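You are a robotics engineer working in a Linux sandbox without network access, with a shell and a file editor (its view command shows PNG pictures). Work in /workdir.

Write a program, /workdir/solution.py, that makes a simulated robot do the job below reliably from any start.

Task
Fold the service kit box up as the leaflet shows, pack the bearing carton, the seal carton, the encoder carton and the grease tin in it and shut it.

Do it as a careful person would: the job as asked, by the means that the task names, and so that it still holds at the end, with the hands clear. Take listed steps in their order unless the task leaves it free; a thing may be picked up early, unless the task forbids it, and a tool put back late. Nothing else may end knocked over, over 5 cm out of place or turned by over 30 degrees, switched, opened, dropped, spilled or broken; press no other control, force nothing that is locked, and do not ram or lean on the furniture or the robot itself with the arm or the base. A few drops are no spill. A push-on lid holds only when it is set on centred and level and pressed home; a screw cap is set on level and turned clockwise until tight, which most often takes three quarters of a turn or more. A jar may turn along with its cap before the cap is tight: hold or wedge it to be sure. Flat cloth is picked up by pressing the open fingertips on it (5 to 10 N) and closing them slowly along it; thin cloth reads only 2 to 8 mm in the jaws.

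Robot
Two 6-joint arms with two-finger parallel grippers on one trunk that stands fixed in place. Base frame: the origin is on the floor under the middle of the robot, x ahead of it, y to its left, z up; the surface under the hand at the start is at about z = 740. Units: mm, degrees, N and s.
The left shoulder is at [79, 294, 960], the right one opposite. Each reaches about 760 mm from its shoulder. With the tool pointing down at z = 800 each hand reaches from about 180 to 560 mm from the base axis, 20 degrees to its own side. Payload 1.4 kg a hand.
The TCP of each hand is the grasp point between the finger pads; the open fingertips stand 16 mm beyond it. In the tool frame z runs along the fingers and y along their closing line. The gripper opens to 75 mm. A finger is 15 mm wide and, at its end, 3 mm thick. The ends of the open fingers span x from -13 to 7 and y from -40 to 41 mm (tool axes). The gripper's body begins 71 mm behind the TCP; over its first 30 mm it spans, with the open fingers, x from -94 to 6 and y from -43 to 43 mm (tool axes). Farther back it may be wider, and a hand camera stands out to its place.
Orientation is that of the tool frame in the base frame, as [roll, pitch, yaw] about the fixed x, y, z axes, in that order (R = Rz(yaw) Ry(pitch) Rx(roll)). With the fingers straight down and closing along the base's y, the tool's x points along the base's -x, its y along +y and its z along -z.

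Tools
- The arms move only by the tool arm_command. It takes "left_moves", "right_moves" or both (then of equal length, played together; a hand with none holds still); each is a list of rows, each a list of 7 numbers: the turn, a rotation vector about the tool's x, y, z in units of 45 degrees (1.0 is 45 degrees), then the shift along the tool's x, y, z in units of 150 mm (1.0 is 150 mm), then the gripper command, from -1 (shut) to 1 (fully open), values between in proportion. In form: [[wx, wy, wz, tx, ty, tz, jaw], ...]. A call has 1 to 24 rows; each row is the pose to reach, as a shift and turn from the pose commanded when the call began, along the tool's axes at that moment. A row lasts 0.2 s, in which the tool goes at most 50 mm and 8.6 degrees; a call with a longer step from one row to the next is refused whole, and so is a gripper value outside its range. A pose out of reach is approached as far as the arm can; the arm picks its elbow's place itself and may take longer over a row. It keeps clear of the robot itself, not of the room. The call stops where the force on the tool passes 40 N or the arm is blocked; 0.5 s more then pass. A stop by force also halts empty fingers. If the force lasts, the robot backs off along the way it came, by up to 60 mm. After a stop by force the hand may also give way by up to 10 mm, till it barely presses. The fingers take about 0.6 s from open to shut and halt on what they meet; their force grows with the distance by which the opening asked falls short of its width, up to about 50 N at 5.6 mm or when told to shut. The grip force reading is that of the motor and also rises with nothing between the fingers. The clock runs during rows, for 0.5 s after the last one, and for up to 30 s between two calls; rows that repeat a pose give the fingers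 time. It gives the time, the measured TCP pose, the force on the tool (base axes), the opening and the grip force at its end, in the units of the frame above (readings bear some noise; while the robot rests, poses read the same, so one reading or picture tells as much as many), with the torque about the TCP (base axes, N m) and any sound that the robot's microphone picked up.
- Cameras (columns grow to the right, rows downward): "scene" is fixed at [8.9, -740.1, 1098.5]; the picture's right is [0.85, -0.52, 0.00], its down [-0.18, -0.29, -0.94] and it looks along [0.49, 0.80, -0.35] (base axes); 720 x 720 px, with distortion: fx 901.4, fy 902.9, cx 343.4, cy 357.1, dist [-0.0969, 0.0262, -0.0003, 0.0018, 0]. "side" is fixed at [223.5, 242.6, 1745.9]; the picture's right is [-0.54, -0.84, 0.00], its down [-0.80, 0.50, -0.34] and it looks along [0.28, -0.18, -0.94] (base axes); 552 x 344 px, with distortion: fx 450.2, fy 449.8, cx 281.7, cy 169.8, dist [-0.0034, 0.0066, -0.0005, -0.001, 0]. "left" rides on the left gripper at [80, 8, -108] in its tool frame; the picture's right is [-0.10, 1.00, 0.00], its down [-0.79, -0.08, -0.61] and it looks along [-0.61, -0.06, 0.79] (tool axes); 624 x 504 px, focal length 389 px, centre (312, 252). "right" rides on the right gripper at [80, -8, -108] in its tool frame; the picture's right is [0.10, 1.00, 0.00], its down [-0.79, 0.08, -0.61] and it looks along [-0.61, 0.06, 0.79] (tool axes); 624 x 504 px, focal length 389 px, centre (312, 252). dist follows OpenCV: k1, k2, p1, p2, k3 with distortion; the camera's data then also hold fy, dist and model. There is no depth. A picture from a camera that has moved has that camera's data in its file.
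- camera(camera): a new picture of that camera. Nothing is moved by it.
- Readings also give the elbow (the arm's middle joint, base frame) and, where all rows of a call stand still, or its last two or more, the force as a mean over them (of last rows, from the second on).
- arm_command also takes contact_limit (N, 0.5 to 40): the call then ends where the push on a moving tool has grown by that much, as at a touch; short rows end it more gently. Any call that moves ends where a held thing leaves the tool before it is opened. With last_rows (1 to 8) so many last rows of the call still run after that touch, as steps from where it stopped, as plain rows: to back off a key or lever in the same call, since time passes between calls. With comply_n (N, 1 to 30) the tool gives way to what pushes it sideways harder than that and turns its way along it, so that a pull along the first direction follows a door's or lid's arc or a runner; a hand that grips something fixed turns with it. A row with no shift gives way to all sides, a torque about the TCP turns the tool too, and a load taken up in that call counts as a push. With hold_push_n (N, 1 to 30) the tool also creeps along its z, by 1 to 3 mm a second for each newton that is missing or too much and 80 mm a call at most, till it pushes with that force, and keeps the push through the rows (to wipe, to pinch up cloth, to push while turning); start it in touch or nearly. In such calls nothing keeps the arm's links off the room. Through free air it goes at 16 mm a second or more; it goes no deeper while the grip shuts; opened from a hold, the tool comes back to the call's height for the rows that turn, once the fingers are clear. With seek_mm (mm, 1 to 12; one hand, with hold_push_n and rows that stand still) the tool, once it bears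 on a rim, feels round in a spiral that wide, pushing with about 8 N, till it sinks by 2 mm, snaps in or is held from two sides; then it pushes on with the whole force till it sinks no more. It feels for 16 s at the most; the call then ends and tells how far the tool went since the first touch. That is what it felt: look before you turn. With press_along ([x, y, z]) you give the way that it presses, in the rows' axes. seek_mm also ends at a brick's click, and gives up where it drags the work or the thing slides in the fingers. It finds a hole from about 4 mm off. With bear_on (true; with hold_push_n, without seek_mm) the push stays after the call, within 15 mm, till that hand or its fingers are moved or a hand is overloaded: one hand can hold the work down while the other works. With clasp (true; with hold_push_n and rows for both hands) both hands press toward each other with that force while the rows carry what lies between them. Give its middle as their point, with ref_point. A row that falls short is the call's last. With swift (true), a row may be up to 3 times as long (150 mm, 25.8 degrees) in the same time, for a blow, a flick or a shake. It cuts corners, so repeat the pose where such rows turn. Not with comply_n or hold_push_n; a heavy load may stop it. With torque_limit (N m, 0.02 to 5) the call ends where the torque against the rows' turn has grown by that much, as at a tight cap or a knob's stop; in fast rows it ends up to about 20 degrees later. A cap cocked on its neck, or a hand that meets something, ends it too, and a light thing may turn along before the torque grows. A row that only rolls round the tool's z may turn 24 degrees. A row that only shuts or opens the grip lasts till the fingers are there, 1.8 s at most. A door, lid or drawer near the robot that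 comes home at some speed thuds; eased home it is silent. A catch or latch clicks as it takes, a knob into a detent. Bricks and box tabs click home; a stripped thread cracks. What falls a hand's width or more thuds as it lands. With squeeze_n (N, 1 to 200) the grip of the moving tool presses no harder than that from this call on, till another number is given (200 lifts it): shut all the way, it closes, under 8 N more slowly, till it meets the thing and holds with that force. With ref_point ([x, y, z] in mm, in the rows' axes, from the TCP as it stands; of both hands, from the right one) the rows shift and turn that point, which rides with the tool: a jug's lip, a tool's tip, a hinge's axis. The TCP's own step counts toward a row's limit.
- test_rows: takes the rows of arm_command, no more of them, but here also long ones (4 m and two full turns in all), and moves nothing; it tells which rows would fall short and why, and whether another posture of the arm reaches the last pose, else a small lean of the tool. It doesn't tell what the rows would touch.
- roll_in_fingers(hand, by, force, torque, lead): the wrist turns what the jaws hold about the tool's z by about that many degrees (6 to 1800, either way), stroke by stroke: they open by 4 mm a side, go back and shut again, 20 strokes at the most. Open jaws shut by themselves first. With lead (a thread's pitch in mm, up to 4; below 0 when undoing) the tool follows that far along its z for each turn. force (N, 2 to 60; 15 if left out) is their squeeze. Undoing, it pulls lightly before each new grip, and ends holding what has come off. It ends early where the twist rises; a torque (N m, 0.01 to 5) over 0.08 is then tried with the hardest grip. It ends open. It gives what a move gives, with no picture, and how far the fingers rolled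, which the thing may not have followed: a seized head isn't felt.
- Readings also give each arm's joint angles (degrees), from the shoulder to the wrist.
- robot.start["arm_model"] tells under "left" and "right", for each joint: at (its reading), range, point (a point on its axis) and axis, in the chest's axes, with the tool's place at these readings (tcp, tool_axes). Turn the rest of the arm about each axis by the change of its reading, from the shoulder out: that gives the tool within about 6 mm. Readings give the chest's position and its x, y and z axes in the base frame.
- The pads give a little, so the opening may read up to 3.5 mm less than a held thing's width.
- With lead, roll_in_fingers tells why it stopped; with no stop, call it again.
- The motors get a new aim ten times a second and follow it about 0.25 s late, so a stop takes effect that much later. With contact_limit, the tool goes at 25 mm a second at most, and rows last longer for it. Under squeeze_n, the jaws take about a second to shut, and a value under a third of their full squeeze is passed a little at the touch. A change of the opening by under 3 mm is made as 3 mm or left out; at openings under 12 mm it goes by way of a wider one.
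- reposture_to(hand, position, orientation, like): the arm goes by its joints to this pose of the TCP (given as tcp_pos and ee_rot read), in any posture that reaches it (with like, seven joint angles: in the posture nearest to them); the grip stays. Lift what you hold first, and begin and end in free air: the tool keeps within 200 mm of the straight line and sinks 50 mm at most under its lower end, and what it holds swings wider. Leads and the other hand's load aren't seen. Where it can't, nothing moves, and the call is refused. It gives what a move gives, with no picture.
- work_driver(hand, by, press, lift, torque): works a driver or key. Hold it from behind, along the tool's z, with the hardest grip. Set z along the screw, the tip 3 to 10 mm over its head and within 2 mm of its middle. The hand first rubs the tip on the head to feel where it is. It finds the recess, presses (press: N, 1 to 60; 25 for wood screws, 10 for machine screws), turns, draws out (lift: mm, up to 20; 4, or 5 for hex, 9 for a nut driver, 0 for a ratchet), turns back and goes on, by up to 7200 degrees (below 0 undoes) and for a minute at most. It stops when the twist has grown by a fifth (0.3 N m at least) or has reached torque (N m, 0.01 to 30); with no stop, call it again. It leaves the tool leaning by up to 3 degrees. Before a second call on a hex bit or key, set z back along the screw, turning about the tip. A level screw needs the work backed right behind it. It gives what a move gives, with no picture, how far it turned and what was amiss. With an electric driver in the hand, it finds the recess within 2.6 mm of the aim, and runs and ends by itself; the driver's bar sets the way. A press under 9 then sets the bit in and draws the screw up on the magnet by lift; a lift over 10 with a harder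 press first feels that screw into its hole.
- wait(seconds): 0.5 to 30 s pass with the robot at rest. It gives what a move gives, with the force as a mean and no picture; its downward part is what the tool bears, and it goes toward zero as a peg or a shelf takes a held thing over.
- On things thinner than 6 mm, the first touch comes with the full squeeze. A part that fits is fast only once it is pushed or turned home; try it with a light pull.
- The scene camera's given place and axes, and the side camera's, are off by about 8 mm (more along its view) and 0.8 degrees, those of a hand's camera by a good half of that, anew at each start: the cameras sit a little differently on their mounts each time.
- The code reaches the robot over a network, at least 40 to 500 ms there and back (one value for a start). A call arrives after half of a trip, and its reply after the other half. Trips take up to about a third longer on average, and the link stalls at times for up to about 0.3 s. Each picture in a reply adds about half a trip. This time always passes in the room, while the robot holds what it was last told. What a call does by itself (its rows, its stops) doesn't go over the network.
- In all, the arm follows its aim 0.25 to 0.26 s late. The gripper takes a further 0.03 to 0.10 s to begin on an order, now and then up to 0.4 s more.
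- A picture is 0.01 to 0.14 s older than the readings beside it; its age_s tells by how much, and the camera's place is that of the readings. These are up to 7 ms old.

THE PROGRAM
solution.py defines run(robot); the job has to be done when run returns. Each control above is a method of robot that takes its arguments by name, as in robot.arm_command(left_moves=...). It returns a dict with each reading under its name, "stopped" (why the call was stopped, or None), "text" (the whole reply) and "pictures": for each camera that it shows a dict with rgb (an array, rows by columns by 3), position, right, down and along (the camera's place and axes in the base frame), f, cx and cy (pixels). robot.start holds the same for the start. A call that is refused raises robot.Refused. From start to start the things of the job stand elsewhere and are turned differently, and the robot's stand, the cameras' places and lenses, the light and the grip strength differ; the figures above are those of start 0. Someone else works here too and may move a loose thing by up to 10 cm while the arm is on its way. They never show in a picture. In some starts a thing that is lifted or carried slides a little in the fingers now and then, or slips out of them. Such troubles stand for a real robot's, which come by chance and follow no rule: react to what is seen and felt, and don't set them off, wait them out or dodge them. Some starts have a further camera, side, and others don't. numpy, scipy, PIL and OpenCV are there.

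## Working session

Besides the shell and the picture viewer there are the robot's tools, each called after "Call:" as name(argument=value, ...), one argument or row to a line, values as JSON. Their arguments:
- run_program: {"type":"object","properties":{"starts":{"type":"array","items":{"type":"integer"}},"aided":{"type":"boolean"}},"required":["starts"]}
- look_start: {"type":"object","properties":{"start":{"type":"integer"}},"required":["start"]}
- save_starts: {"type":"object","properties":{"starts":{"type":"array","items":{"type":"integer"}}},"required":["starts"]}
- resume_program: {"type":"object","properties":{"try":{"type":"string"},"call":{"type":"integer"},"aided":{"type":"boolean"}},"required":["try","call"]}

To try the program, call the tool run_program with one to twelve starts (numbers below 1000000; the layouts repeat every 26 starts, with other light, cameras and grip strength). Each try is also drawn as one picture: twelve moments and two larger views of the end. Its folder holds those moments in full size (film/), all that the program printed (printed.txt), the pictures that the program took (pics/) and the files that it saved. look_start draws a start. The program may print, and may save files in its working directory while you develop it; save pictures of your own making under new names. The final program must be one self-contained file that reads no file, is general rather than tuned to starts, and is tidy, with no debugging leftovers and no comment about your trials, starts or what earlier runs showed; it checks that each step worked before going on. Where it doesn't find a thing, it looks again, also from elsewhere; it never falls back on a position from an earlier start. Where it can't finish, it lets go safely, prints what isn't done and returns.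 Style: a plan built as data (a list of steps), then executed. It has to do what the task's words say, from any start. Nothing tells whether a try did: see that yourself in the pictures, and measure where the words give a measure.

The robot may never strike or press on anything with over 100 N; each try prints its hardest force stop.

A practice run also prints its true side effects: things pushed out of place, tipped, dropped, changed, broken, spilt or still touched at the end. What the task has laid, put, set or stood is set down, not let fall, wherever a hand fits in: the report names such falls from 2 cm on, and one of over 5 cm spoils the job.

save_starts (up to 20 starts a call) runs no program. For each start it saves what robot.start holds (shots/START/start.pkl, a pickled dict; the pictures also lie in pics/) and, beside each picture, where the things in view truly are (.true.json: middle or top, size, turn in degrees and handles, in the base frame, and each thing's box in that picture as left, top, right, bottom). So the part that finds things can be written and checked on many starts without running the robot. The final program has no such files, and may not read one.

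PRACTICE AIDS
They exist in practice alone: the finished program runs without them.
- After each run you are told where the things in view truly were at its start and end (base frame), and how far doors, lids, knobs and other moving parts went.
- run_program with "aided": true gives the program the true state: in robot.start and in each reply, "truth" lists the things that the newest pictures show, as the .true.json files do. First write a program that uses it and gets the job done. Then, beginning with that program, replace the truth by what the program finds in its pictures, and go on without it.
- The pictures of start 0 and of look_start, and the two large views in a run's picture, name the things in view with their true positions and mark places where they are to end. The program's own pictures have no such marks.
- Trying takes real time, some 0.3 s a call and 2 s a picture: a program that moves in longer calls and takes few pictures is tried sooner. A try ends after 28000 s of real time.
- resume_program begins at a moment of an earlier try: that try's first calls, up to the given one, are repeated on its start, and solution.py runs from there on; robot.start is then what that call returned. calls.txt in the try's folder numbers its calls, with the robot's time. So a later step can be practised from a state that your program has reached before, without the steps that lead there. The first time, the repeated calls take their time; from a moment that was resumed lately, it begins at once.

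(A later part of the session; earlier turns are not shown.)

Call:
run_program(
  starts=[55,57,60,61,63,64,69,74,77,67,62,65],
  aided=true,
)

```text
start 55: the program ran to its end; ended at 1534 s after 912 calls; force stops 0; side effects: none; picture: runs/123_start55/film.png
truly, at the start (base frame, mm): service kit box middle [396.0, -126.0, 741.0], turned -21.0 degrees; bearing carton middle [249.0, -349.0, 748.0], turned 89.0 degrees; service kit box inside top [397.0, -125.0, 743.0], turned -21.0 degrees; seal carton middle [406.0, -490.0, 748.0], turned 38.0 degrees; encoder carton middle [607.0, 362.0, 749.0], turned 141.0 degrees; grease tin middle [323.0, 404.0, 749.0], turned -61.0 degrees; service kit box left back ear middle [325.0, 17.0, 741.0], turned to 0.0 degrees (shut 90.0, open 0.0); service kit box front wall middle [356.0, -227.0, 741.0], turned to -0.0 degrees (shut 90.0, open 0.0); service kit box wall top middle [346.0, -255.0, 741.0], turned to -0.0 degrees (shut 90.0, open 0.0); service kit box inner wall middle [335.0, -282.0, 741.0], turned to -0.0 degrees (shut 90.0, open 0.0); service kit box left front ear middle [247.0, -183.0, 741.0], turned to -0.0 degrees (shut 90.0, open 0.0); service kit box left lid wing middle [374.0, 113.0, 741.0], turned to 0.0 degrees (shut 90.0, open 0.0); service kit box left side middle [286.0, -83.0, 741.0], turned to 0.0 degrees (shut 90.0, open 0.0); service kit box right front ear middle [467.0, -270.0, 741.0], turned to -0.0 degrees (shut 90.0, open 0.0); service kit box back wall middle [436.0, -26.0, 741.0], turned to -0.0 degrees (shut 90.0, open 0.0); service kit box right side middle [506.0, -170.0, 741.0], turned to 0.0 degrees (shut 90.0, open 0.0)
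truly, at the end (base frame, mm): service kit box middle [487.0, 42.0, 741.0], turned 1.0 degrees; bearing carton middle [249.0, -349.0, 748.0], turned 89.0 degrees; service kit box inside top [487.0, 44.0, 743.0], turned 1.0 degrees; seal carton middle [406.0, -490.0, 748.0], turned 38.0 degrees; encoder carton middle [607.0, 362.0, 749.0], turned 141.0 degrees; grease tin middle [323.0, 404.0, 749.0], turned -61.0 degrees; service kit box lid flap middle [484.0, 294.0, 874.0], turned to 65.3 degrees (shut 90.0, open 0.0); service kit box left lid wing middle [396.0, 224.0, 830.0], turned to 86.8 degrees (shut 90.0, open 0.0); service kit box lid middle [484.0, 233.0, 811.0], turned to -0.1 degrees (shut 90.0, open 0.0); service kit box right lid wing middle [570.0, 226.0, 830.0], turned to 92.7 degrees (shut 90.0, open 0.0); service kit box left back ear middle [423.0, 120.0, 768.0], turned to 88.6 degrees (shut 90.0, open 0.0); service kit box back wall middle [485.0, 146.0, 756.0], turned to 32.7 degrees (shut 90.0, open 0.0); service kit box left side middle [395.0, 41.0, 768.0], turned to 89.5 degrees (shut 90.0, open 0.0); service kit box right back ear middle [548.0, 122.0, 769.0], turned to 87.9 degrees (shut 90.0, open 0.0); service kit box wall top middle [488.0, -36.0, 795.0], turned to 83.0 degrees (shut 90.0, open 0.0); service kit box front wall middle [488.0, -40.0, 768.0], turned to 89.5 degrees (shut 90.0, open 0.0)
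truly, parts that move: service kit box left back ear turns from 90 (shut) to 0 (open) degrees: 0 at the start, -41 to 155.9 on the way, 88.6 at the end; service kit box front wall turns from 90 (shut) to 0 (open) degrees: -0 at the start, -0.2 to 90.6 on the way, 89.5 at the end; service kit box wall top turns from 90 (shut) to 0 (open) degrees: -0 at the start, -1.2 to 86.7 on the way, 83 at the end; service kit box inner wall turns from 90 (shut) to 0 (open) degrees: -0 at the start, -0.4 to 125.1 on the way, 96.2 at the end; service kit box left front ear turns from 90 (shut) to 0 (open) degrees: -0 at the start, -41 to 156.3 on the way, 89.6 at the end; service kit box left lid wing turns from 90 (shut) to 0 (open) degrees: 0 at the start, 0 to 158.6 on the way, 86.8 at the end; service kit box left side turns from 90 (shut) to 0 (open) degrees: 0 at the start, 0 to 150.5 on the way, 89.5 at the end; service kit box right front ear turns from 90 (shut) to 0 (open) degrees: -0 at the start, -11.6 to 156.6 on the way, 89.6 at the end
pack bearing carton: it is not where it was
pack bearing carton: it is not where it was
pack bearing carton: it is not where it was
pack bearing carton: it is not where it was
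pack bearing carton: it is not where it was
pack bearing carton: it is not where it was

start 57: the program ran to its end; ended at 1718 s after 1041 calls; force stops 0; side effects: none; picture: runs/123_start57/film.png
truly, at the start (base frame, mm): service kit box middle [401.0, -96.0, 741.0], turned -20.0 degrees; bearing carton middle [651.0, -328.0, 748.0], turned 82.0 degrees; service kit box inside top [402.0, -95.0, 743.0], turned -20.0 degrees; seal carton middle [581.0, -176.0, 748.0], turned -37.0 degrees; encoder carton middle [475.0, 305.0, 749.0], turned 20.0 degrees; grease tin middle [389.0, 347.0, 749.0], turned -164.0 degrees; service kit box left back ear middle [327.0, 45.0, 741.0], turned to 0.0 degrees (shut 90.0, open 0.0); service kit box left lid wing middle [373.0, 142.0, 741.0], turned to 0.0 degrees (shut 90.0, open 0.0); service kit box left side middle [290.0, -56.0, 741.0], turned to 0.0 degrees (shut 90.0, open 0.0); service kit box back wall middle [438.0, 5.0, 741.0], turned to -0.0 degrees (shut 90.0, open 0.0); service kit box lid middle [473.0, 102.0, 741.0], turned to 0.0 degrees (shut 90.0, open 0.0); service kit box inner wall middle [344.0, -254.0, 741.0], turned to -0.0 degrees (shut 90.0, open 0.0); service kit box left front ear middle [253.0, -157.0, 741.0], turned to -0.0 degrees (shut 90.0, open 0.0); service kit box lid flap middle [506.0, 195.0, 741.0], turned to 0.0 degrees (shut 90.0, open 0.0); service kit box wall top middle [354.0, -226.0, 741.0], turned to -0.0 degrees (shut 90.0, open 0.0); service kit box front wall middle [364.0, -198.0, 741.0], turned to -0.0 degrees (shut 90.0, open 0.0)
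truly, at the end (base frame, mm): service kit box middle [407.0, -35.0, 741.0], turned 0.0 degrees; bearing carton middle [362.0, -62.0, 751.0], turned 1.0 degrees; service kit box inside top [407.0, -34.0, 743.0], turned 0.0 degrees; seal carton middle [443.0, -68.0, 751.0], turned 90.0 degrees; encoder carton middle [365.0, 2.0, 752.0], turned -89.0 degrees; grease tin middle [446.0, -1.0, 752.0], turned 137.0 degrees; service kit box wall top middle [407.0, -114.0, 795.0], turned to 74.7 degrees (shut 90.0, open 0.0); service kit box front wall middle [407.0, -117.0, 768.0], turned to 89.7 degrees (shut 90.0, open 0.0); service kit box inner wall middle [407.0, -110.0, 770.0], turned to 104.3 degrees (shut 90.0, open 0.0); service kit box lid flap middle [407.0, -106.0, 767.0], turned to 85.6 degrees (shut 90.0, open 0.0); service kit box left back ear middle [344.0, 43.0, 768.0], turned to 89.5 degrees (shut 90.0, open 0.0); service kit box lid middle [407.0, -28.0, 792.0], turned to 94.2 degrees (shut 90.0, open 0.0); service kit box back wall middle [406.0, 47.0, 768.0], turned to 87.8 degrees (shut 90.0, open 0.0); service kit box left side middle [315.0, -36.0, 768.0], turned to 89.6 degrees (shut 90.0, open 0.0); service kit box left lid wing middle [320.0, -32.0, 771.0], turned to 91.8 degrees (shut 90.0, open 0.0); service kit box right back ear middle [468.0, 44.0, 768.0], turned to 89.5 degrees (shut 90.0, open 0.0)
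truly, parts that move: service kit box left back ear turns from 90 (shut) to 0 (open) degrees: 0 at the start, -11.1 to 156.1 on the way, 89.5 at the end; service kit box left lid wing turns from 90 (shut) to 0 (open) degrees: 0 at the start, 0 to 163.4 on the way, 91.8 at the end; service kit box left side turns from 90 (shut) to 0 (open) degrees: 0 at the start, 0 to 147.4 on the way, 89.6 at the end; service kit box back wall turns from 90 (shut) to 0 (open) degrees: -0 at the start, -2 to 90.5 on the way, 87.8 at the end; service kit box lid turns from 90 (shut) to 0 (open) degrees: 0 at the start, -1.1 to 94.2 on the way, 94.2 at the end; service kit box inner wall turns from 90 (shut) to 0 (open) degrees: -0 at the start, -0.1 to 124.8 on the way, 104.3 at the end; service kit box left front ear turns from 90 (shut) to 0 (open) degrees: -0 at the start, -29.1 to 156.4 on the way, 89.6 at the end; service kit box lid flap turns from 90 (shut) to 0 (open) degrees: 0 at the start, 0 to 131.3 on the way, 85.6 at the end

start 60: the program ran to its end; ended at 2206 s after 1061 calls; force stops 2, the hardest at 40 N; side effects: none; picture: runs/123_start60/film.png
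truly, at the start (base frame, mm): service kit box middle [389.0, -81.0, 741.0], turned 13.0 degrees; bearing carton middle [468.0, -325.0, 748.0], turned -98.0 degrees; service kit box inside top [389.0, -80.0, 743.0], turned 13.0 degrees; seal carton middle [383.0, -419.0, 748.0], turned -50.0 degrees; encoder carton middle [424.0, 321.0, 749.0], turned -75.0 degrees; grease tin middle [627.0, 139.0, 749.0], turned -59.0 degrees; service kit box wall top middle [421.0, -216.0, 741.0], turned to -0.0 degrees (shut 90.0, open 0.0); service kit box inner wall middle [427.0, -245.0, 741.0], turned to -0.0 degrees (shut 90.0, open 0.0); service kit box front wall middle [414.0, -187.0, 741.0], turned to -0.0 degrees (shut 90.0, open 0.0); service kit box left front ear middle [299.0, -213.0, 741.0], turned to -0.0 degrees (shut 90.0, open 0.0); service kit box left side middle [274.0, -108.0, 741.0], turned to 0.0 degrees (shut 90.0, open 0.0); service kit box right front ear middle [529.0, -160.0, 741.0], turned to -0.0 degrees (shut 90.0, open 0.0); service kit box right side middle [505.0, -55.0, 741.0], turned to 0.0 degrees (shut 90.0, open 0.0); service kit box back wall middle [365.0, 24.0, 741.0], turned to -0.0 degrees (shut 90.0, open 0.0); service kit box lid flap middle [320.0, 220.0, 741.0], turned to 0.0 degrees (shut 90.0, open 0.0); service kit box left back ear middle [250.0, -3.0, 741.0], turned to 0.0 degrees (shut 90.0, open 0.0)
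truly, at the end (base frame, mm): service kit box middle [468.0, -42.0, 741.0], turned 1.0 degrees; bearing carton middle [424.0, -75.0, 751.0], turned -88.0 degrees; service kit box inside top [468.0, -40.0, 743.0], turned 1.0 degrees; seal carton middle [504.0, -68.0, 751.0], turned 91.0 degrees; encoder carton middle [425.0, -9.0, 752.0], turned -88.0 degrees; grease tin middle [670.0, 39.0, 749.0], turned 6.0 degrees; service kit box lid flap middle [463.0, 197.0, 892.0], turned to 56.9 degrees (shut 90.0, open 0.0); service kit box left lid wing middle [378.0, 130.0, 837.0], turned to 93.0 degrees (shut 90.0, open 0.0); service kit box lid middle [464.0, 142.0, 820.0], turned to 8.8 degrees (shut 90.0, open 0.0); service kit box wall top middle [469.0, -121.0, 795.0], turned to 85.0 degrees (shut 90.0, open 0.0); service kit box right lid wing middle [549.0, 133.0, 837.0], turned to 94.8 degrees (shut 90.0, open 0.0); service kit box front wall middle [469.0, -124.0, 768.0], turned to 89.5 degrees (shut 90.0, open 0.0); service kit box inner wall middle [469.0, -117.0, 769.0], turned to 94.2 degrees (shut 90.0, open 0.0); service kit box left side middle [376.0, -44.0, 768.0], turned to 89.7 degrees (shut 90.0, open 0.0); service kit box left back ear middle [404.0, 35.0, 768.0], turned to 89.4 degrees (shut 90.0, open 0.0); service kit box back wall middle [465.0, 62.0, 756.0], turned to 32.0 degrees (shut 90.0, open 0.0)
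truly, parts that move: service kit box wall top turns from 90 (shut) to 0 (open) degrees: -0 at the start, -1.4 to 89 on the way, 85 at the end; service kit box inner wall turns from 90 (shut) to 0 (open) degrees: -0 at the start, -0.3 to 130.9 on the way, 94.2 at the end; service kit box front wall turns from 90 (shut) to 0 (open) degrees: -0 at the start, -0.2 to 94.7 on the way, 89.5 at the end; service kit box left front ear turns from 90 (shut) to 0 (open) degrees: -0 at the start, -34.5 to 156.7 on the way, 89.6 at the end; service kit box left side turns from 90 (shut) to 0 (open) degrees: 0 at the start, 0 to 148.8 on the way, 89.7 at the end; service kit box right front ear turns from 90 (shut) to 0 (open) degrees: -0 at the start, -24.5 to 156.5 on the way, 89.6 at the end; service kit box right side turns from 90 (shut) to 0 (open) degrees: 0 at the start, 0 to 145.4 on the way, 88.9 at the end; service kit box back wall turns from 90 (shut) to 0 (open) degrees: -0 at the start, -2.1 to 87.3 on the way, 32 at the end
peel back: the back ear+ stands in its way
peel back: the back ear+ stands in its way
pack encoder carton: it has moved
pack grease tin: it is out of reach
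pack grease tin: it is out of reach
pack grease tin: it is out of reach
pack grease tin: it is out of reach
pack grease tin: it is out of reach
pack grease tin: it is out of reach

start 61: the program ran to its end; ended at 1923 s after 1041 calls; force stops 2, the hardest at 40 N; side effects: none; picture: runs/123_start61/film.png
truly, at the start (base frame, mm): service kit box middle [335.0, 64.0, 741.0], turned -9.0 degrees; bearing carton middle [356.0, -274.0, 748.0], turned 72.0 degrees; service kit box inside top [335.0, 65.0, 743.0], turned -9.0 degrees; seal carton middle [432.0, -197.0, 748.0], turned 49.0 degrees; encoder carton middle [557.0, 419.0, 749.0], turned -131.0 degrees; grease tin middle [493.0, 567.0, 749.0], turned 145.0 degrees; service kit box wall top middle [313.0, -73.0, 741.0], turned to -0.0 degrees (shut 90.0, open 0.0); service kit box front wall middle [318.0, -43.0, 741.0], turned to -0.0 degrees (shut 90.0, open 0.0); service kit box inner wall middle [309.0, -102.0, 741.0], turned to -0.0 degrees (shut 90.0, open 0.0); service kit box left front ear middle [201.0, -24.0, 741.0], turned to -0.0 degrees (shut 90.0, open 0.0); service kit box left side middle [218.0, 82.0, 741.0], turned to -0.0 degrees (shut 90.0, open 0.0); service kit box right front ear middle [435.0, -61.0, 741.0], turned to -0.0 degrees (shut 90.0, open 0.0); service kit box right side middle [452.0, 45.0, 741.0], turned to 0.0 degrees (shut 90.0, open 0.0); service kit box back wall middle [352.0, 171.0, 741.0], turned to -0.0 degrees (shut 90.0, open 0.0); service kit box lid flap middle [383.0, 370.0, 741.0], turned to 0.0 degrees (shut 90.0, open 0.0); service kit box left back ear middle [235.0, 188.0, 741.0], turned to 0.0 degrees (shut 90.0,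 open 0.0)
truly, at the end (base frame, mm): service kit box middle [436.0, 84.0, 741.0], turned 18.0 degrees; bearing carton middle [403.0, 42.0, 751.0], turned 105.0 degrees; service kit box inside top [435.0, 86.0, 743.0], turned 18.0 degrees; seal carton middle [473.0, 87.0, 751.0], turned 16.0 degrees; encoder carton middle [384.0, 110.0, 752.0], turned 96.0 degrees; grease tin middle [458.0, 135.0, 752.0], turned 43.0 degrees; service kit box back wall middle [411.0, 162.0, 768.0], turned to 90.1 degrees (shut 90.0, open 0.0); service kit box left back ear middle [352.0, 140.0, 768.0], turned to 89.7 degrees (shut 90.0, open 0.0); service kit box right back ear middle [471.0, 178.0, 768.0], turned to 89.7 degrees (shut 90.0, open 0.0); service kit box lid middle [434.0, 89.0, 791.0], turned to 92.2 degrees (shut 90.0, open 0.0); service kit box left lid wing middle [351.0, 60.0, 771.0], turned to 88.0 degrees (shut 90.0, open 0.0); service kit box left side middle [348.0, 57.0, 768.0], turned to 89.5 degrees (shut 90.0, open 0.0); service kit box right lid wing middle [517.0, 113.0, 771.0], turned to 90.9 degrees (shut 90.0, open 0.0); service kit box right side middle [523.0, 112.0, 768.0], turned to 89.5 degrees (shut 90.0, open 0.0); service kit box wall top middle [459.0, 10.0, 795.0], turned to 74.8 degrees (shut 90.0, open 0.0); service kit box lid flap middle [457.0, 17.0, 766.0], turned to 88.0 degrees (shut 90.0, open 0.0)
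truly, parts that move: service kit box wall top turns from 90 (shut) to 0 (open) degrees: -0 at the start, -1.4 to 79.5 on the way, 74.8 at the end; service kit box front wall turns from 90 (shut) to 0 (open) degrees: -0 at the start, -0.2 to 90.6 on the way, 89.7 at the end; service kit box inner wall turns from 90 (shut) to 0 (open) degrees: -0 at the start, -0.5 to 124.5 on the way, 104.2 at the end; service kit box left front ear turns from 90 (shut) to 0 (open) degrees: -0 at the start, -27 to 156.3 on the way, 89.9 at the end; service kit box left side turns from 90 (shut) to 0 (open) degrees: -0 at the start, -0 to 148.4 on the way, 89.5 at the end; service kit box right front ear turns from 90 (shut) to 0 (open) degrees: -0 at the start, -39.1 to 156 on the way, 89.6 at the end; service kit box right side turns from 90 (shut) to 0 (open) degrees: 0 at the start, 0 to 141.7 on the way, 89.5 at the end; service kit box back wall turns from 90 (shut) to 0 (open) degrees: -0 at the start, -1.1 to 90.5 on the way, 90.1 at the end
pack encoder carton: the fingers did not close on it

start 63: the program ran to its end; ended at 2249 s after 1215 calls; force stops 1, the hardest at 40 N; side effects: none; picture: runs/123_start63/film.png
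truly, at the start (base frame, mm): service kit box middle [451.0, 18.0, 741.0], turned 0.0 degrees; bearing carton middle [354.0, -257.0, 748.0], turned -87.0 degrees; service kit box inside top [451.0, 19.0, 743.0], turned 0.0 degrees; seal carton middle [552.0, -266.0, 748.0], turned 50.0 degrees; encoder carton middle [383.0, 513.0, 749.0], turned 98.0 degrees; grease tin middle [322.0, 405.0, 749.0], turned 153.0 degrees; service kit box left front ear middle [334.0, -91.0, 741.0], turned to -0.0 degrees (shut 90.0, open 0.0); service kit box left lid wing middle [342.0, 231.0, 741.0], turned to 0.0 degrees (shut 90.0, open 0.0); service kit box left side middle [333.0, 17.0, 741.0], turned to 0.0 degrees (shut 90.0, open 0.0); service kit box front wall middle [452.0, -91.0, 741.0], turned to -0.0 degrees (shut 90.0, open 0.0); service kit box left back ear middle [332.0, 124.0, 741.0], turned to 0.0 degrees (shut 90.0, open 0.0); service kit box wall top middle [452.0, -121.0, 741.0], turned to -0.0 degrees (shut 90.0, open 0.0); service kit box lid middle [449.0, 229.0, 741.0], turned to 0.0 degrees (shut 90.0, open 0.0); service kit box inner wall middle [452.0, -150.0, 741.0], turned to -0.0 degrees (shut 90.0, open 0.0); service kit box lid flap middle [449.0, 327.0, 741.0], turned to 0.0 degrees (shut 90.0, open 0.0); service kit box back wall middle [450.0, 126.0, 741.0], turned to -0.0 degrees (shut 90.0, open 0.0)
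truly, at the end (base frame, mm): service kit box middle [482.0, -124.0, 741.0], turned 14.0 degrees; bearing carton middle [445.0, -161.0, 751.0], turned 105.0 degrees; encoder carton middle [431.0, -92.0, 752.0], turned -77.0 degrees; service kit box left front ear middle [441.0, -215.0, 768.0], turned to 89.6 degrees (shut 90.0, open 0.0); service kit box left lid wing middle [397.0, -143.0, 792.0], turned to 88.0 degrees (shut 90.0, open 0.0); service kit box lid flap middle [499.0, -190.0, 807.0], turned to 92.9 degrees (shut 90.0, open 0.0); service kit box wall top middle [502.0, -200.0, 795.0], turned to 76.1 degrees (shut 90.0, open 0.0); service kit box left side middle [393.0, -146.0, 768.0], turned to 89.7 degrees (shut 90.0, open 0.0); service kit box front wall middle [503.0, -203.0, 768.0], turned to 89.6 degrees (shut 90.0, open 0.0); service kit box inner wall middle [501.0, -196.0, 770.0], turned to 102.9 degrees (shut 90.0, open 0.0); service kit box lid middle [480.0, -114.0, 812.0], turned to 80.5 degrees (shut 90.0, open 0.0); service kit box left back ear middle [402.0, -63.0, 768.0], turned to 89.4 degrees (shut 90.0, open 0.0); service kit box right lid wing middle [566.0, -100.0, 792.0], turned to 89.5 degrees (shut 90.0, open 0.0); service kit box back wall middle [462.0, -43.0, 768.0], turned to 86.5 degrees (shut 90.0, open 0.0); service kit box right side middle [571.0, -101.0, 768.0], turned to 89.7 degrees (shut 90.0, open 0.0)
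truly, parts that move: service kit box left front ear turns from 90 (shut) to 0 (open) degrees: -0 at the start, -42.5 to 156.5 on the way, 89.6 at the end; service kit box left lid wing turns from 90 (shut) to 0 (open) degrees: 0 at the start, 0 to 157.3 on the way, 88 at the end; service kit box left side turns from 90 (shut) to 0 (open) degrees: 0 at the start, 0 to 150.7 on the way, 89.7 at the end; service kit box front wall turns from 90 (shut) to 0 (open) degrees: -0 at the start, -0.2 to 90.6 on the way, 89.6 at the end; service kit box left back ear turns from 90 (shut) to 0 (open) degrees: 0 at the start, -39.3 to 156 on the way, 89.4 at the end; service kit box wall top turns from 90 (shut) to 0 (open) degrees: -0 at the start, -0.6 to 80.2 on the way, 76.1 at the end; service kit box lid turns from 90 (shut) to 0 (open) degrees: 0 at the start, -0.9 to 94.6 on the way, 80.5 at the end; service kit box inner wall turns from 90 (shut) to 0 (open) degrees: -0 at the start, -0.5 to 124.5 on the way, 102.9 at the end
pinch flap: stopped in row 3 (left hand): the force on the tool passed its limit at 40 N (the readings are from after the stop); the commanded pose is now the measured one
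shut lid: it did not stay shut
shut lid: it is out of reach
shut lid: it is out of reach
shut lid: it is out of reach
shut lid: it is out of reach
shut lid: it is out of reach
shut lid: it is out of reach

start 64: the program ran to its end; ended at 1889 s after 1151 calls; force stops 0; side effects: none; picture: runs/123_start64/film.png
truly, at the start (base frame, mm): service kit box middle [373.0, 33.0, 741.0], turned 2.0 degrees; bearing carton middle [631.0, -111.0, 748.0], turned -131.0 degrees; service kit box inside top [373.0, 35.0, 743.0], turned 2.0 degrees; seal carton middle [333.0, -304.0, 748.0], turned -23.0 degrees; encoder carton middle [513.0, 360.0, 749.0], turned -12.0 degrees; grease tin middle [294.0, 548.0, 749.0], turned 152.0 degrees; service kit box lid flap middle [364.0, 343.0, 741.0], turned to 0.0 degrees (shut 90.0, open 0.0); service kit box left lid wing middle [260.0, 245.0, 741.0], turned to 0.0 degrees (shut 90.0, open 0.0); service kit box lid middle [367.0, 245.0, 741.0], turned to 0.0 degrees (shut 90.0, open 0.0); service kit box inner wall middle [378.0, -134.0, 741.0], turned to -0.0 degrees (shut 90.0, open 0.0); service kit box wall top middle [377.0, -105.0, 741.0], turned to -0.0 degrees (shut 90.0, open 0.0); service kit box right lid wing middle [474.0, 251.0, 741.0], turned to 0.0 degrees (shut 90.0, open 0.0); service kit box front wall middle [376.0, -75.0, 741.0], turned to -0.0 degrees (shut 90.0, open 0.0); service kit box left back ear middle [252.0, 138.0, 741.0], turned to 0.0 degrees (shut 90.0, open 0.0)
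truly, at the end (base frame, mm): service kit box middle [456.0, -37.0, 741.0], turned 14.0 degrees; bearing carton middle [420.0, -77.0, 751.0], turned 9.0 degrees; service kit box inside top [456.0, -35.0, 743.0], turned 14.0 degrees; seal carton middle [499.0, -56.0, 751.0], turned 14.0 degrees; encoder carton middle [407.0, -10.0, 752.0], turned -76.0 degrees; grease tin middle [492.0, 11.0, 752.0], turned 78.0 degrees; service kit box wall top middle [475.0, -113.0, 795.0], turned to 75.5 degrees (shut 90.0, open 0.0); service kit box front wall middle [476.0, -116.0, 768.0], turned to 89.7 degrees (shut 90.0, open 0.0); service kit box inner wall middle [474.0, -109.0, 770.0], turned to 103.5 degrees (shut 90.0, open 0.0); service kit box lid flap middle [473.0, -105.0, 766.0], turned to 87.3 degrees (shut 90.0, open 0.0); service kit box left side middle [367.0, -59.0, 768.0], turned to 89.5 degrees (shut 90.0, open 0.0); service kit box left lid wing middle [371.0, -55.0, 771.0], turned to 91.1 degrees (shut 90.0, open 0.0); service kit box back wall middle [436.0, 43.0, 768.0], turned to 89.6 degrees (shut 90.0, open 0.0); service kit box lid middle [455.0, -31.0, 791.0], turned to 92.8 degrees (shut 90.0, open 0.0); service kit box left back ear middle [376.0, 24.0, 768.0], turned to 89.6 degrees (shut 90.0, open 0.0); service kit box right back ear middle [497.0, 55.0, 768.0], turned to 89.6 degrees (shut 90.0, open 0.0)
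truly, parts that move: service kit box lid flap turns from 90 (shut) to 0 (open) degrees: 0 at the start, 0 to 124.7 on the way, 87.3 at the end; service kit box left lid wing turns from 90 (shut) to 0 (open) degrees: 0 at the start, 0 to 166.3 on the way, 91.1 at the end; service kit box lid turns from 90 (shut) to 0 (open) degrees: 0 at the start, -0.8 to 92.8 on the way, 92.8 at the end; service kit box inner wall turns from 90 (shut) to 0 (open) degrees: -0 at the start, -0.7 to 124.4 on the way, 103.5 at the end; service kit box wall top turns from 90 (shut) to 0 (open) degrees: -0 at the start, -1.2 to 80.2 on the way, 75.5 at the end; service kit box right lid wing turns from 90 (shut) to 0 (open) degrees: 0 at the start, 0 to 169.6 on the way, 91.9 at the end; service kit box front wall turns from 90 (shut) to 0 (open) degrees: -0 at the start, -0.2 to 91.6 on the way, 89.7 at the end; service kit box left back ear turns from 90 (shut) to 0 (open) degrees: 0 at the start, -35.7 to 155.9 on the way, 89.6 at the end
twist back ear+: a pose was out of reach
pack bearing carton: stopped in row 3 (right hand): the held thing left the tool; the commanded pose is now the measured one

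start 69: the program ran to its end; ended at 1997 s after 1135 calls; force stops 1, the hardest at 40 N; side effects: sk grease was dropped, not set down; grease tin was let fall 6 cm into its place; picture: runs/123_start69/film.png
truly, at the start (base frame, mm): service kit box middle [391.0, -77.0, 741.0], turned 0.0 degrees; bearing carton middle [302.0, -438.0, 748.0], turned 109.0 degrees; service kit box inside top [391.0, -75.0, 743.0], turned 0.0 degrees; seal carton middle [438.0, -441.0, 748.0], turned -105.0 degrees; encoder carton middle [551.0, 367.0, 749.0], turned 67.0 degrees; grease tin middle [265.0, 311.0, 749.0], turned 45.0 degrees; service kit box front wall middle [390.0, -185.0, 741.0], turned to -0.0 degrees (shut 90.0, open 0.0); service kit box left lid wing middle [284.0, 138.0, 741.0], turned to 0.0 degrees (shut 90.0, open 0.0); service kit box wall top middle [390.0, -215.0, 741.0], turned to -0.0 degrees (shut 90.0, open 0.0); service kit box lid middle [391.0, 134.0, 741.0], turned to 0.0 degrees (shut 90.0, open 0.0); service kit box left front ear middle [272.0, -184.0, 741.0], turned to -0.0 degrees (shut 90.0, open 0.0); service kit box inner wall middle [390.0, -244.0, 741.0], turned to -0.0 degrees (shut 90.0, open 0.0); service kit box left back ear middle [273.0, 31.0, 741.0], turned to 0.0 degrees (shut 90.0, open 0.0); service kit box back wall middle [391.0, 31.0, 741.0], turned to -0.0 degrees (shut 90.0, open 0.0); service kit box left side middle [272.0, -76.0, 741.0], turned to 0.0 degrees (shut 90.0, open 0.0); service kit box lid flap middle [391.0, 233.0, 741.0], turned to 0.0 degrees (shut 90.0, open 0.0)
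truly, at the end (base frame, mm): service kit box middle [471.0, -117.0, 741.0], turned 14.0 degrees; bearing carton middle [434.0, -156.0, 751.0], turned -77.0 degrees; service kit box inside top [470.0, -116.0, 743.0], turned 14.0 degrees; seal carton middle [511.0, -135.0, 751.0], turned 14.0 degrees; encoder carton middle [425.0, -94.0, 752.0], turned -76.0 degrees; grease tin middle [265.0, 292.0, 749.0], turned -48.0 degrees; service kit box lid flap middle [411.0, 127.0, 873.0], turned to 70.2 degrees (shut 90.0, open 0.0); service kit box left front ear middle [428.0, -209.0, 769.0], turned to 89.6 degrees (shut 90.0, open 0.0); service kit box wall top middle [489.0, -194.0, 795.0], turned to 77.8 degrees (shut 90.0, open 0.0); service kit box left side middle [381.0, -139.0, 768.0], turned to 88.9 degrees (shut 90.0, open 0.0); service kit box front wall middle [490.0, -197.0, 768.0], turned to 89.6 degrees (shut 90.0, open 0.0); service kit box inner wall middle [488.0, -190.0, 770.0], turned to 101.3 degrees (shut 90.0, open 0.0); service kit box lid middle [425.0, 68.0, 811.0], turned to -0.2 degrees (shut 90.0, open 0.0); service kit box left lid wing middle [341.0, 40.0, 830.0], turned to 84.6 degrees (shut 90.0, open 0.0); service kit box right lid wing middle [511.0, 81.0, 830.0], turned to 93.3 degrees (shut 90.0, open 0.0); service kit box right front ear middle [550.0, -179.0, 768.0], turned to 89.6 degrees (shut 90.0, open 0.0)
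truly, parts that move: service kit box front wall turns from 90 (shut) to 0 (open) degrees: -0 at the start, -0.5 to 91 on the way, 89.6 at the end; service kit box left lid wing turns from 90 (shut) to 0 (open) degrees: 0 at the start, 0 to 151 on the way, 84.6 at the end; service kit box wall top turns from 90 (shut) to 0 (open) degrees: -0 at the start, -0.5 to 81.7 on the way, 77.8 at the end; service kit box lid turns from 90 (shut) to 0 (open) degrees: 0 at the start, -1.1 to 12.5 on the way, -0.2 at the end; service kit box left front ear turns from 90 (shut) to 0 (open) degrees: -0 at the start, -16.9 to 156 on the way, 89.6 at the end; service kit box inner wall turns from 90 (shut) to 0 (open) degrees: -0 at the start, -0.3 to 124.3 on the way, 101.3 at the end; service kit box left back ear turns from 90 (shut) to 0 (open) degrees: 0 at the start, -17 to 155.2 on the way, 88.7 at the end; service kit box back wall turns from 90 (shut) to 0 (open) degrees: -0 at the start, -1.4 to 90.5 on the way, 32.4 at the end
pack grease tin: the right arm has no clear way back
pack grease tin: it is not found
pack grease tin: it is not found
pack grease tin: it is not found
pack grease tin: it is not found
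pack grease tin: it is not found

start 74: the program ran to its end; ended at 1732 s after 1043 calls; force stops 1, the hardest at 40 N; side effects: none; picture: runs/123_start74/film.png
truly, at the start (base frame, mm): service kit box middle [358.0, -40.0, 741.0], turned 14.0 degrees; bearing carton middle [476.0, -356.0, 748.0], turned -117.0 degrees; service kit box inside top [358.0, -38.0, 743.0], turned 14.0 degrees; seal carton middle [366.0, -389.0, 748.0], turned -89.0 degrees; encoder carton middle [249.0, 346.0, 749.0], turned 137.0 degrees; grease tin middle [395.0, 337.0, 749.0], turned 50.0 degrees; service kit box wall top middle [390.0, -174.0, 741.0], turned to -0.0 degrees (shut 90.0, open 0.0); service kit box inner wall middle [397.0, -203.0, 741.0], turned to -0.0 degrees (shut 90.0, open 0.0); service kit box front wall middle [383.0, -145.0, 741.0], turned to -0.0 degrees (shut 90.0, open 0.0); service kit box left front ear middle [269.0, -172.0, 741.0], turned to -0.0 degrees (shut 90.0, open 0.0); service kit box back wall middle [333.0, 65.0, 741.0], turned to -0.0 degrees (shut 90.0, open 0.0); service kit box lid middle [309.0, 166.0, 741.0], turned to 0.0 degrees (shut 90.0, open 0.0); service kit box left side middle [243.0, -67.0, 741.0], turned to 0.0 degrees (shut 90.0, open 0.0); service kit box left lid wing middle [204.0, 144.0, 741.0], turned to 0.0 degrees (shut 90.0, open 0.0); service kit box right lid wing middle [412.0, 194.0, 741.0], turned to 0.0 degrees (shut 90.0, open 0.0); service kit box right front ear middle [498.0, -117.0, 741.0], turned to -0.0 degrees (shut 90.0, open 0.0)
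truly, at the end (base frame, mm): service kit box middle [457.0, -75.0, 741.0], turned 1.0 degrees; bearing carton middle [413.0, -108.0, 751.0], turned 1.0 degrees; service kit box inside top [457.0, -74.0, 743.0], turned 1.0 degrees; seal carton middle [494.0, -103.0, 751.0], turned 91.0 degrees; encoder carton middle [414.0, -39.0, 752.0], turned 99.0 degrees; grease tin middle [500.0, -36.0, 752.0], turned 110.0 degrees; service kit box wall top middle [458.0, -154.0, 795.0], turned to 74.1 degrees (shut 90.0, open 0.0); service kit box front wall middle [458.0, -157.0, 768.0], turned to 89.7 degrees (shut 90.0, open 0.0); service kit box inner wall middle [458.0, -150.0, 770.0], turned to 104.8 degrees (shut 90.0, open 0.0); service kit box lid flap middle [458.0, -145.0, 766.0], turned to 85.2 degrees (shut 90.0, open 0.0); service kit box left side middle [365.0, -77.0, 768.0], turned to 90.5 degrees (shut 90.0, open 0.0); service kit box left lid wing middle [369.0, -72.0, 771.0], turned to 88.2 degrees (shut 90.0, open 0.0); service kit box lid middle [457.0, -68.0, 791.0], turned to 94.6 degrees (shut 90.0, open 0.0); service kit box left back ear middle [393.0, 2.0, 768.0], turned to 89.5 degrees (shut 90.0, open 0.0); service kit box right lid wing middle [543.0, -69.0, 771.0], turned to 92.7 degrees (shut 90.0, open 0.0); service kit box right side middle [548.0, -74.0, 768.0], turned to 89.7 degrees (shut 90.0, open 0.0)
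truly, parts that move: service kit box wall top turns from 90 (shut) to 0 (open) degrees: -0 at the start, -1.4 to 79.6 on the way, 74.1 at the end; service kit box inner wall turns from 90 (shut) to 0 (open) degrees: -0 at the start, -0 to 124.5 on the way, 104.8 at the end; service kit box front wall turns from 90 (shut) to 0 (open) degrees: -0 at the start, -0.2 to 90.6 on the way, 89.7 at the end; service kit box left front ear turns from 90 (shut) to 0 (open) degrees: -0 at the start, -34.7 to 156.1 on the way, 89.6 at the end; service kit box back wall turns from 90 (shut) to 0 (open) degrees: -0 at the start, -2.8 to 90.5 on the way, 87.8 at the end; service kit box lid turns from 90 (shut) to 0 (open) degrees: 0 at the start, -1.1 to 94.7 on the way, 94.6 at the end; service kit box left side turns from 90 (shut) to 0 (open) degrees: 0 at the start, 0 to 148.8 on the way, 90.5 at the end; service kit box left lid wing turns from 90 (shut) to 0 (open) degrees: 0 at the start, 0 to 159.6 on the way, 88.2 at the end
pinch wing+: stopped in row 1 (left hand): the force on the tool passed its limit at 40 N (the readings are from after the stop); the commanded pose is now the measured one

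start 77: the program ran to its end; ended at 2589 s after 1358 calls; force stops 0; side effects: sk grease on the floor; picture: runs/123_start77/film.png
truly, at the start (base frame, mm): service kit box middle [457.0, -28.0, 741.0], turned 0.0 degrees; bearing carton middle [384.0, -449.0, 748.0], turned -152.0 degrees; service kit box inside top [457.0, -27.0, 743.0], turned 0.0 degrees; seal carton middle [611.0, -319.0, 748.0], turned -27.0 degrees; encoder carton middle [603.0, 352.0, 749.0], turned -13.0 degrees; grease tin middle [466.0, 455.0, 749.0], turned -113.0 degrees; service kit box left lid wing middle [350.0, 187.0, 741.0], turned to 0.0 degrees (shut 90.0, open 0.0); service kit box left back ear middle [339.0, 80.0, 741.0], turned to 0.0 degrees (shut 90.0, open 0.0); service kit box lid middle [458.0, 183.0, 741.0], turned to 0.0 degrees (shut 90.0, open 0.0); service kit box back wall middle [457.0, 80.0, 741.0], turned to -0.0 degrees (shut 90.0, open 0.0); service kit box left side middle [338.0, -28.0, 741.0], turned to 0.0 degrees (shut 90.0, open 0.0); service kit box lid flap middle [458.0, 281.0, 741.0], turned to 0.0 degrees (shut 90.0, open 0.0); service kit box right lid wing middle [565.0, 186.0, 741.0], turned to 0.0 degrees (shut 90.0, open 0.0); service kit box right back ear middle [575.0, 79.0, 741.0], turned to 0.0 degrees (shut 90.0, open 0.0); service kit box left front ear middle [338.0, -135.0, 741.0], turned to -0.0 degrees (shut 90.0, open 0.0); service kit box inner wall middle [456.0, -196.0, 741.0], turned to -0.0 degrees (shut 90.0, open 0.0)
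truly, at the end (base frame, mm): service kit box middle [443.0, 45.0, 741.0], turned 15.0 degrees; bearing carton middle [411.0, 2.0, 751.0], turned 12.0 degrees; service kit box inside top [443.0, 46.0, 743.0], turned 15.0 degrees; seal carton middle [487.0, 28.0, 751.0], turned 104.0 degrees; encoder carton middle [391.0, 76.0, 752.0], turned -75.0 degrees; grease tin middle [990.0, 664.0, 9.0], turned 159.0 degrees; service kit box lid flap middle [375.0, 308.0, 843.0], turned to 66.8 degrees (shut 90.0, open 0.0); service kit box left lid wing middle [309.0, 213.0, 812.0], turned to 89.1 degrees (shut 90.0, open 0.0); service kit box lid middle [393.0, 239.0, 792.0], turned to -2.0 degrees (shut 90.0, open 0.0); service kit box right lid wing middle [477.0, 256.0, 812.0], turned to 92.3 degrees (shut 90.0, open 0.0); service kit box back wall middle [416.0, 147.0, 752.0], turned to 24.2 degrees (shut 90.0, open 0.0); service kit box left back ear middle [363.0, 105.0, 768.0], turned to 88.9 degrees (shut 90.0, open 0.0); service kit box right back ear middle [483.0, 138.0, 768.0], turned to 86.1 degrees (shut 90.0, open 0.0); service kit box left front ear middle [403.0, -47.0, 768.0], turned to 89.6 degrees (shut 90.0, open 0.0); service kit box wall top middle [463.0, -31.0, 795.0], turned to 75.3 degrees (shut 90.0, open 0.0); service kit box left side middle [355.0, 22.0, 768.0], turned to 90.7 degrees (shut 90.0, open 0.0)
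truly, parts that move: service kit box left lid wing turns from 90 (shut) to 0 (open) degrees: 0 at the start, 0 to 157.2 on the way, 89.1 at the end; service kit box left back ear turns from 90 (shut) to 0 (open) degrees: 0 at the start, -50.2 to 155.9 on the way, 88.9 at the end; service kit box lid turns from 90 (shut) to 0 (open) degrees: 0 at the start, -2.3 to 12.5 on the way, -2 at the end; service kit box back wall turns from 90 (shut) to 0 (open) degrees: -0 at the start, -1.4 to 90.5 on the way, 24.2 at the end; service kit box left side turns from 90 (shut) to 0 (open) degrees: 0 at the start, 0 to 154.4 on the way, 90.7 at the end; service kit box lid flap turns from 90 (shut) to 0 (open) degrees: 0 at the start, 0 to 124.5 on the way, 66.8 at the end; service kit box right lid wing turns from 90 (shut) to 0 (open) degrees: 0 at the start, -0.1 to 166.1 on the way, 92.3 at the end; service kit box right back ear turns from 90 (shut) to 0 (open) degrees: 0 at the start, -21.6 to 147.7 on the way, 86.1 at the end
pack grease tin: it is not found
pack encoder carton: it is out of reach
pack grease tin: it is not found
pack encoder carton: it is out of reach
pack grease tin: it is not found
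pack grease tin: it is not found
pack grease tin: it is not found
pack grease tin: it is not found

start 67: the program ran to its end; ended at 1715 s after 1059 calls; force stops 1, the hardest at 40 N; side effects: sk encoder on the floor; picture: runs/123_start67/film.png
truly, at the start (base frame, mm): service kit box middle [498.0, 43.0, 741.0], turned -1.0 degrees; bearing carton middle [551.0, -224.0, 748.0], turned 60.0 degrees; service kit box inside top [498.0, 44.0, 743.0], turned -1.0 degrees; seal carton middle [456.0, -417.0, 748.0], turned 165.0 degrees; encoder carton middle [402.0, 362.0, 749.0], turned -109.0 degrees; grease tin middle [523.0, 475.0, 749.0], turned -97.0 degrees; service kit box left back ear middle [382.0, 153.0, 741.0], turned to 0.0 degrees (shut 90.0, open 0.0); service kit box left lid wing middle [395.0, 260.0, 741.0], turned to 0.0 degrees (shut 90.0, open 0.0); service kit box left side middle [380.0, 45.0, 741.0], turned to 0.0 degrees (shut 90.0, open 0.0); service kit box back wall middle [500.0, 151.0, 741.0], turned to -0.0 degrees (shut 90.0, open 0.0); service kit box lid middle [503.0, 254.0, 741.0], turned to -0.0 degrees (shut 90.0, open 0.0); service kit box left front ear middle [378.0, -62.0, 741.0], turned to -0.0 degrees (shut 90.0, open 0.0); service kit box lid flap middle [505.0, 352.0, 741.0], turned to 0.0 degrees (shut 90.0, open 0.0); service kit box front wall middle [496.0, -66.0, 741.0], turned to -0.0 degrees (shut 90.0, open 0.0); service kit box right lid wing middle [610.0, 255.0, 741.0], turned to 0.0 degrees (shut 90.0, open 0.0); service kit box right back ear middle [618.0, 148.0, 741.0], turned to 0.0 degrees (shut 90.0, open 0.0)
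truly, at the end (base frame, mm): service kit box middle [541.0, 0.0, 741.0], turned 14.0 degrees; bearing carton middle [505.0, -48.0, 751.0], turned 104.0 degrees; service kit box inside top [541.0, 2.0, 743.0], turned 14.0 degrees; seal carton middle [456.0, -417.0, 748.0], turned 165.0 degrees; encoder carton middle [27.0, 593.0, 9.0], turned -174.0 degrees; grease tin middle [523.0, 475.0, 749.0], turned -97.0 degrees; service kit box lid flap middle [478.0, 249.0, 872.0], turned to 58.8 degrees (shut 90.0, open 0.0); service kit box left lid wing middle [411.0, 157.0, 829.0], turned to 86.7 degrees (shut 90.0, open 0.0); service kit box lid middle [494.0, 186.0, 810.0], turned to -0.3 degrees (shut 90.0, open 0.0); service kit box right lid wing middle [580.0, 200.0, 829.0], turned to 91.2 degrees (shut 90.0, open 0.0); service kit box left back ear middle [461.0, 61.0, 769.0], turned to 88.7 degrees (shut 90.0, open 0.0); service kit box left front ear middle [499.0, -91.0, 769.0], turned to 89.9 degrees (shut 90.0, open 0.0); service kit box back wall middle [516.0, 101.0, 756.0], turned to 31.9 degrees (shut 90.0, open 0.0); service kit box wall top middle [560.0, -76.0, 795.0], turned to 76.4 degrees (shut 90.0, open 0.0); service kit box left side middle [452.0, -23.0, 768.0], turned to 88.4 degrees (shut 90.0, open 0.0); service kit box right back ear middle [583.0, 92.0, 769.0], turned to 88.9 degrees (shut 90.0, open 0.0)
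truly, parts that move: service kit box left back ear turns from 90 (shut) to 0 (open) degrees: 0 at the start, -29.9 to 156.3 on the way, 88.7 at the end; service kit box left lid wing turns from 90 (shut) to 0 (open) degrees: 0 at the start, 0 to 157.1 on the way, 86.7 at the end; service kit box left side turns from 90 (shut) to 0 (open) degrees: 0 at the start, 0 to 147.8 on the way, 88.4 at the end; service kit box back wall turns from 90 (shut) to 0 (open) degrees: -0 at the start, -2 to 90.5 on the way, 31.9 at the end; service kit box lid turns from 90 (shut) to 0 (open) degrees: -0 at the start, -0.7 to 12.4 on the way, -0.3 at the end; service kit box left front ear turns from 90 (shut) to 0 (open) degrees: -0 at the start, -30 to 156.5 on the way, 89.9 at the end; service kit box lid flap turns from 90 (shut) to 0 (open) degrees: 0 at the start, 0 to 123.3 on the way, 58.8 at the end; service kit box front wall turns from 90 (shut) to 0 (open) degrees: -0 at the start, -0.2 to 90.6 on the way, 89.6 at the end
pack bearing carton: it is out of reach
pack bearing carton: it is out of reach
pack bearing carton: it is out of reach
pack bearing carton: it is out of reach
pack bearing carton: it is out of reach

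start 62: the program ran to its end; ended at 1832 s after 1074 calls; force stops 1, the hardest at 40 N; side effects: none; picture: runs/123_start62/film.png
truly, at the start (base frame, mm): service kit box middle [391.0, 46.0, 741.0], turned -156.0 degrees; bearing carton middle [677.0, -140.0, 748.0], turned 113.0 degrees; service kit box inside top [392.0, 44.0, 743.0], turned -156.0 degrees; seal carton middle [285.0, -174.0, 748.0], turned -100.0 degrees; encoder carton middle [573.0, 440.0, 749.0], turned -153.0 degrees; grease tin middle [453.0, 411.0, 749.0], turned 47.0 degrees; service kit box right side middle [283.0, -1.0, 741.0], turned to 0.0 degrees (shut 90.0, open 0.0); service kit box right back ear middle [326.0, -100.0, 741.0], turned to 0.0 degrees (shut 90.0, open 0.0); service kit box right front ear middle [240.0, 97.0, 741.0], turned to -0.0 degrees (shut 90.0, open 0.0); service kit box back wall middle [434.0, -53.0, 741.0], turned to -0.0 degrees (shut 90.0, open 0.0); service kit box right lid wing middle [378.0, -194.0, 741.0], turned to 0.0 degrees (shut 90.0, open 0.0); service kit box front wall middle [348.0, 145.0, 741.0], turned to -0.0 degrees (shut 90.0, open 0.0); service kit box wall top middle [336.0, 173.0, 741.0], turned to -0.0 degrees (shut 90.0, open 0.0); service kit box lid middle [475.0, -148.0, 741.0], turned to 0.0 degrees (shut 90.0, open 0.0); service kit box inner wall middle [324.0, 200.0, 741.0], turned to -0.0 degrees (shut 90.0, open 0.0); service kit box left side middle [499.0, 93.0, 741.0], turned to 0.0 degrees (shut 90.0, open 0.0)
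truly, at the end (base frame, mm): service kit box middle [408.0, 2.0, 741.0], turned 166.0 degrees; bearing carton middle [451.0, 18.0, 751.0], turned 161.0 degrees; service kit box inside top [408.0, 0.0, 743.0], turned 166.0 degrees; seal carton middle [375.0, 36.0, 751.0], turned 76.0 degrees; encoder carton middle [434.0, -34.0, 752.0], turned 76.0 degrees; grease tin middle [355.0, -20.0, 752.0], turned -71.0 degrees; service kit box wall top middle [427.0, 78.0, 795.0], turned to 81.2 degrees (shut 90.0, open 0.0); service kit box back wall middle [389.0, -78.0, 768.0], turned to 87.8 degrees (shut 90.0, open 0.0); service kit box front wall middle [428.0, 81.0, 768.0], turned to 89.5 degrees (shut 90.0, open 0.0); service kit box left back ear middle [451.0, -89.0, 768.0], turned to 89.5 degrees (shut 90.0, open 0.0); service kit box inner wall middle [426.0, 75.0, 769.0], turned to 98.0 degrees (shut 90.0, open 0.0); service kit box lid flap middle [425.0, 70.0, 766.0], turned to 85.1 degrees (shut 90.0, open 0.0); service kit box right side middle [319.0, 23.0, 768.0], turned to 89.7 degrees (shut 90.0, open 0.0); service kit box right lid wing middle [323.0, 18.0, 771.0], turned to 90.3 degrees (shut 90.0, open 0.0); service kit box lid middle [407.0, -5.0, 791.0], turned to 94.7 degrees (shut 90.0, open 0.0); service kit box left lid wing middle [491.0, -23.0, 771.0], turned to 91.8 degrees (shut 90.0, open 0.0)
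truly, parts that move: service kit box right side turns from 90 (shut) to 0 (open) degrees: 0 at the start, 0 to 149.4 on the way, 89.7 at the end; service kit box right back ear turns from 90 (shut) to 0 (open) degrees: 0 at the start, -36.3 to 155.9 on the way, 89.8 at the end; service kit box right front ear turns from 90 (shut) to 0 (open) degrees: -0 at the start, -36.3 to 156.2 on the way, 89.8 at the end; service kit box back wall turns from 90 (shut) to 0 (open) degrees: -0 at the start, -5.6 to 90.5 on the way, 87.8 at the end; service kit box right lid wing turns from 90 (shut) to 0 (open) degrees: 0 at the start, 0 to 159.9 on the way, 90.3 at the end; service kit box front wall turns from 90 (shut) to 0 (open) degrees: -0 at the start, -0.4 to 90.6 on the way, 89.5 at the end; service kit box wall top turns from 90 (shut) to 0 (open) degrees: -0 at the start, -0.3 to 87 on the way, 81.2 at the end; service kit box lid turns from 90 (shut) to 0 (open) degrees: 0 at the start, -0.9 to 94.7 on the way, 94.7 at the end
pack bearing carton: the fingers did not close on it

start 65: the program ran to its end; ended at 2045 s after 1094 calls; force stops 0; side effects: none; picture: runs/123_start65/film.png
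truly, at the start (base frame, mm): service kit box middle [534.0, 48.0, 741.0], turned 25.0 degrees; bearing carton middle [588.0, -228.0, 748.0], turned -158.0 degrees; service kit box inside top [533.0, 50.0, 743.0], turned 25.0 degrees; seal carton middle [730.0, -265.0, 748.0], turned -167.0 degrees; encoder carton middle [463.0, 500.0, 749.0], turned -108.0 degrees; grease tin middle [372.0, 420.0, 749.0], turned -127.0 degrees; service kit box left lid wing middle [347.0, 199.0, 741.0], turned to 0.0 degrees (shut 90.0, open 0.0); service kit box left back ear middle [382.0, 97.0, 741.0], turned to 0.0 degrees (shut 90.0, open 0.0); service kit box lid middle [446.0, 241.0, 741.0], turned to 0.0 degrees (shut 90.0, open 0.0); service kit box left side middle [426.0, -1.0, 741.0], turned to 0.0 degrees (shut 90.0, open 0.0); service kit box back wall middle [489.0, 147.0, 741.0], turned to -0.0 degrees (shut 90.0, open 0.0); service kit box left front ear middle [471.0, -99.0, 741.0], turned to -0.0 degrees (shut 90.0, open 0.0); service kit box lid flap middle [405.0, 330.0, 741.0], turned to 0.0 degrees (shut 90.0, open 0.0); service kit box right lid wing middle [542.0, 288.0, 741.0], turned to 0.0 degrees (shut 90.0, open 0.0); service kit box right back ear middle [596.0, 195.0, 741.0], turned to 0.0 degrees (shut 90.0, open 0.0); service kit box front wall middle [579.0, -50.0, 741.0], turned to -0.0 degrees (shut 90.0, open 0.0)
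truly, at the end (base frame, mm): service kit box middle [484.0, 46.0, 741.0], turned 1.0 degrees; bearing carton middle [441.0, 12.0, 751.0], turned -89.0 degrees; service kit box inside top [484.0, 48.0, 743.0], turned 1.0 degrees; seal carton middle [521.0, 12.0, 751.0], turned -90.0 degrees; encoder carton middle [438.0, 85.0, 752.0], turned 92.0 degrees; grease tin middle [523.0, 84.0, 752.0], turned 100.0 degrees; service kit box left back ear middle [420.0, 123.0, 768.0], turned to 89.8 degrees (shut 90.0, open 0.0); service kit box back wall middle [482.0, 128.0, 768.0], turned to 90.2 degrees (shut 90.0, open 0.0); service kit box left lid wing middle [396.0, 46.0, 771.0], turned to 88.1 degrees (shut 90.0, open 0.0); service kit box left side middle [392.0, 44.0, 768.0], turned to 89.5 degrees (shut 90.0, open 0.0); service kit box right back ear middle [544.0, 126.0, 768.0], turned to 89.8 degrees (shut 90.0, open 0.0); service kit box lid middle [484.0, 51.0, 791.0], turned to 92.3 degrees (shut 90.0, open 0.0); service kit box wall top middle [486.0, -32.0, 795.0], turned to 75.4 degrees (shut 90.0, open 0.0); service kit box front wall middle [486.0, -36.0, 768.0], turned to 89.7 degrees (shut 90.0, open 0.0); service kit box inner wall middle [486.0, -29.0, 770.0], turned to 103.6 degrees (shut 90.0, open 0.0); service kit box lid flap middle [486.0, -25.0, 766.0], turned to 88.0 degrees (shut 90.0, open 0.0)
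truly, parts that move: service kit box left lid wing turns from 90 (shut) to 0 (open) degrees: 0 at the start, 0 to 156.1 on the way, 88.1 at the end; service kit box left back ear turns from 90 (shut) to 0 (open) degrees: 0 at the start, -33.8 to 155.2 on the way, 89.8 at the end; service kit box lid turns from 90 (shut) to 0 (open) degrees: 0 at the start, -1 to 92.3 on the way, 92.3 at the end; service kit box left side turns from 90 (shut) to 0 (open) degrees: 0 at the start, 0 to 149.3 on the way, 89.5 at the end; service kit box back wall turns from 90 (shut) to 0 (open) degrees: -0 at the start, -1.7 to 90.5 on the way, 90.2 at the end; service kit box left front ear turns from 90 (shut) to 0 (open) degrees: -0 at the start, -37.3 to 155.8 on the way, 89.9 at the end; service kit box lid flap turns from 90 (shut) to 0 (open) degrees: 0 at the start, 0 to 127.9 on the way, 88 at the end; service kit box right lid wing turns from 90 (shut) to 0 (open) degrees: 0 at the start, 0 to 165.8 on the way, 91.8 at the end
pack bearing carton: the fingers did not close on it
```

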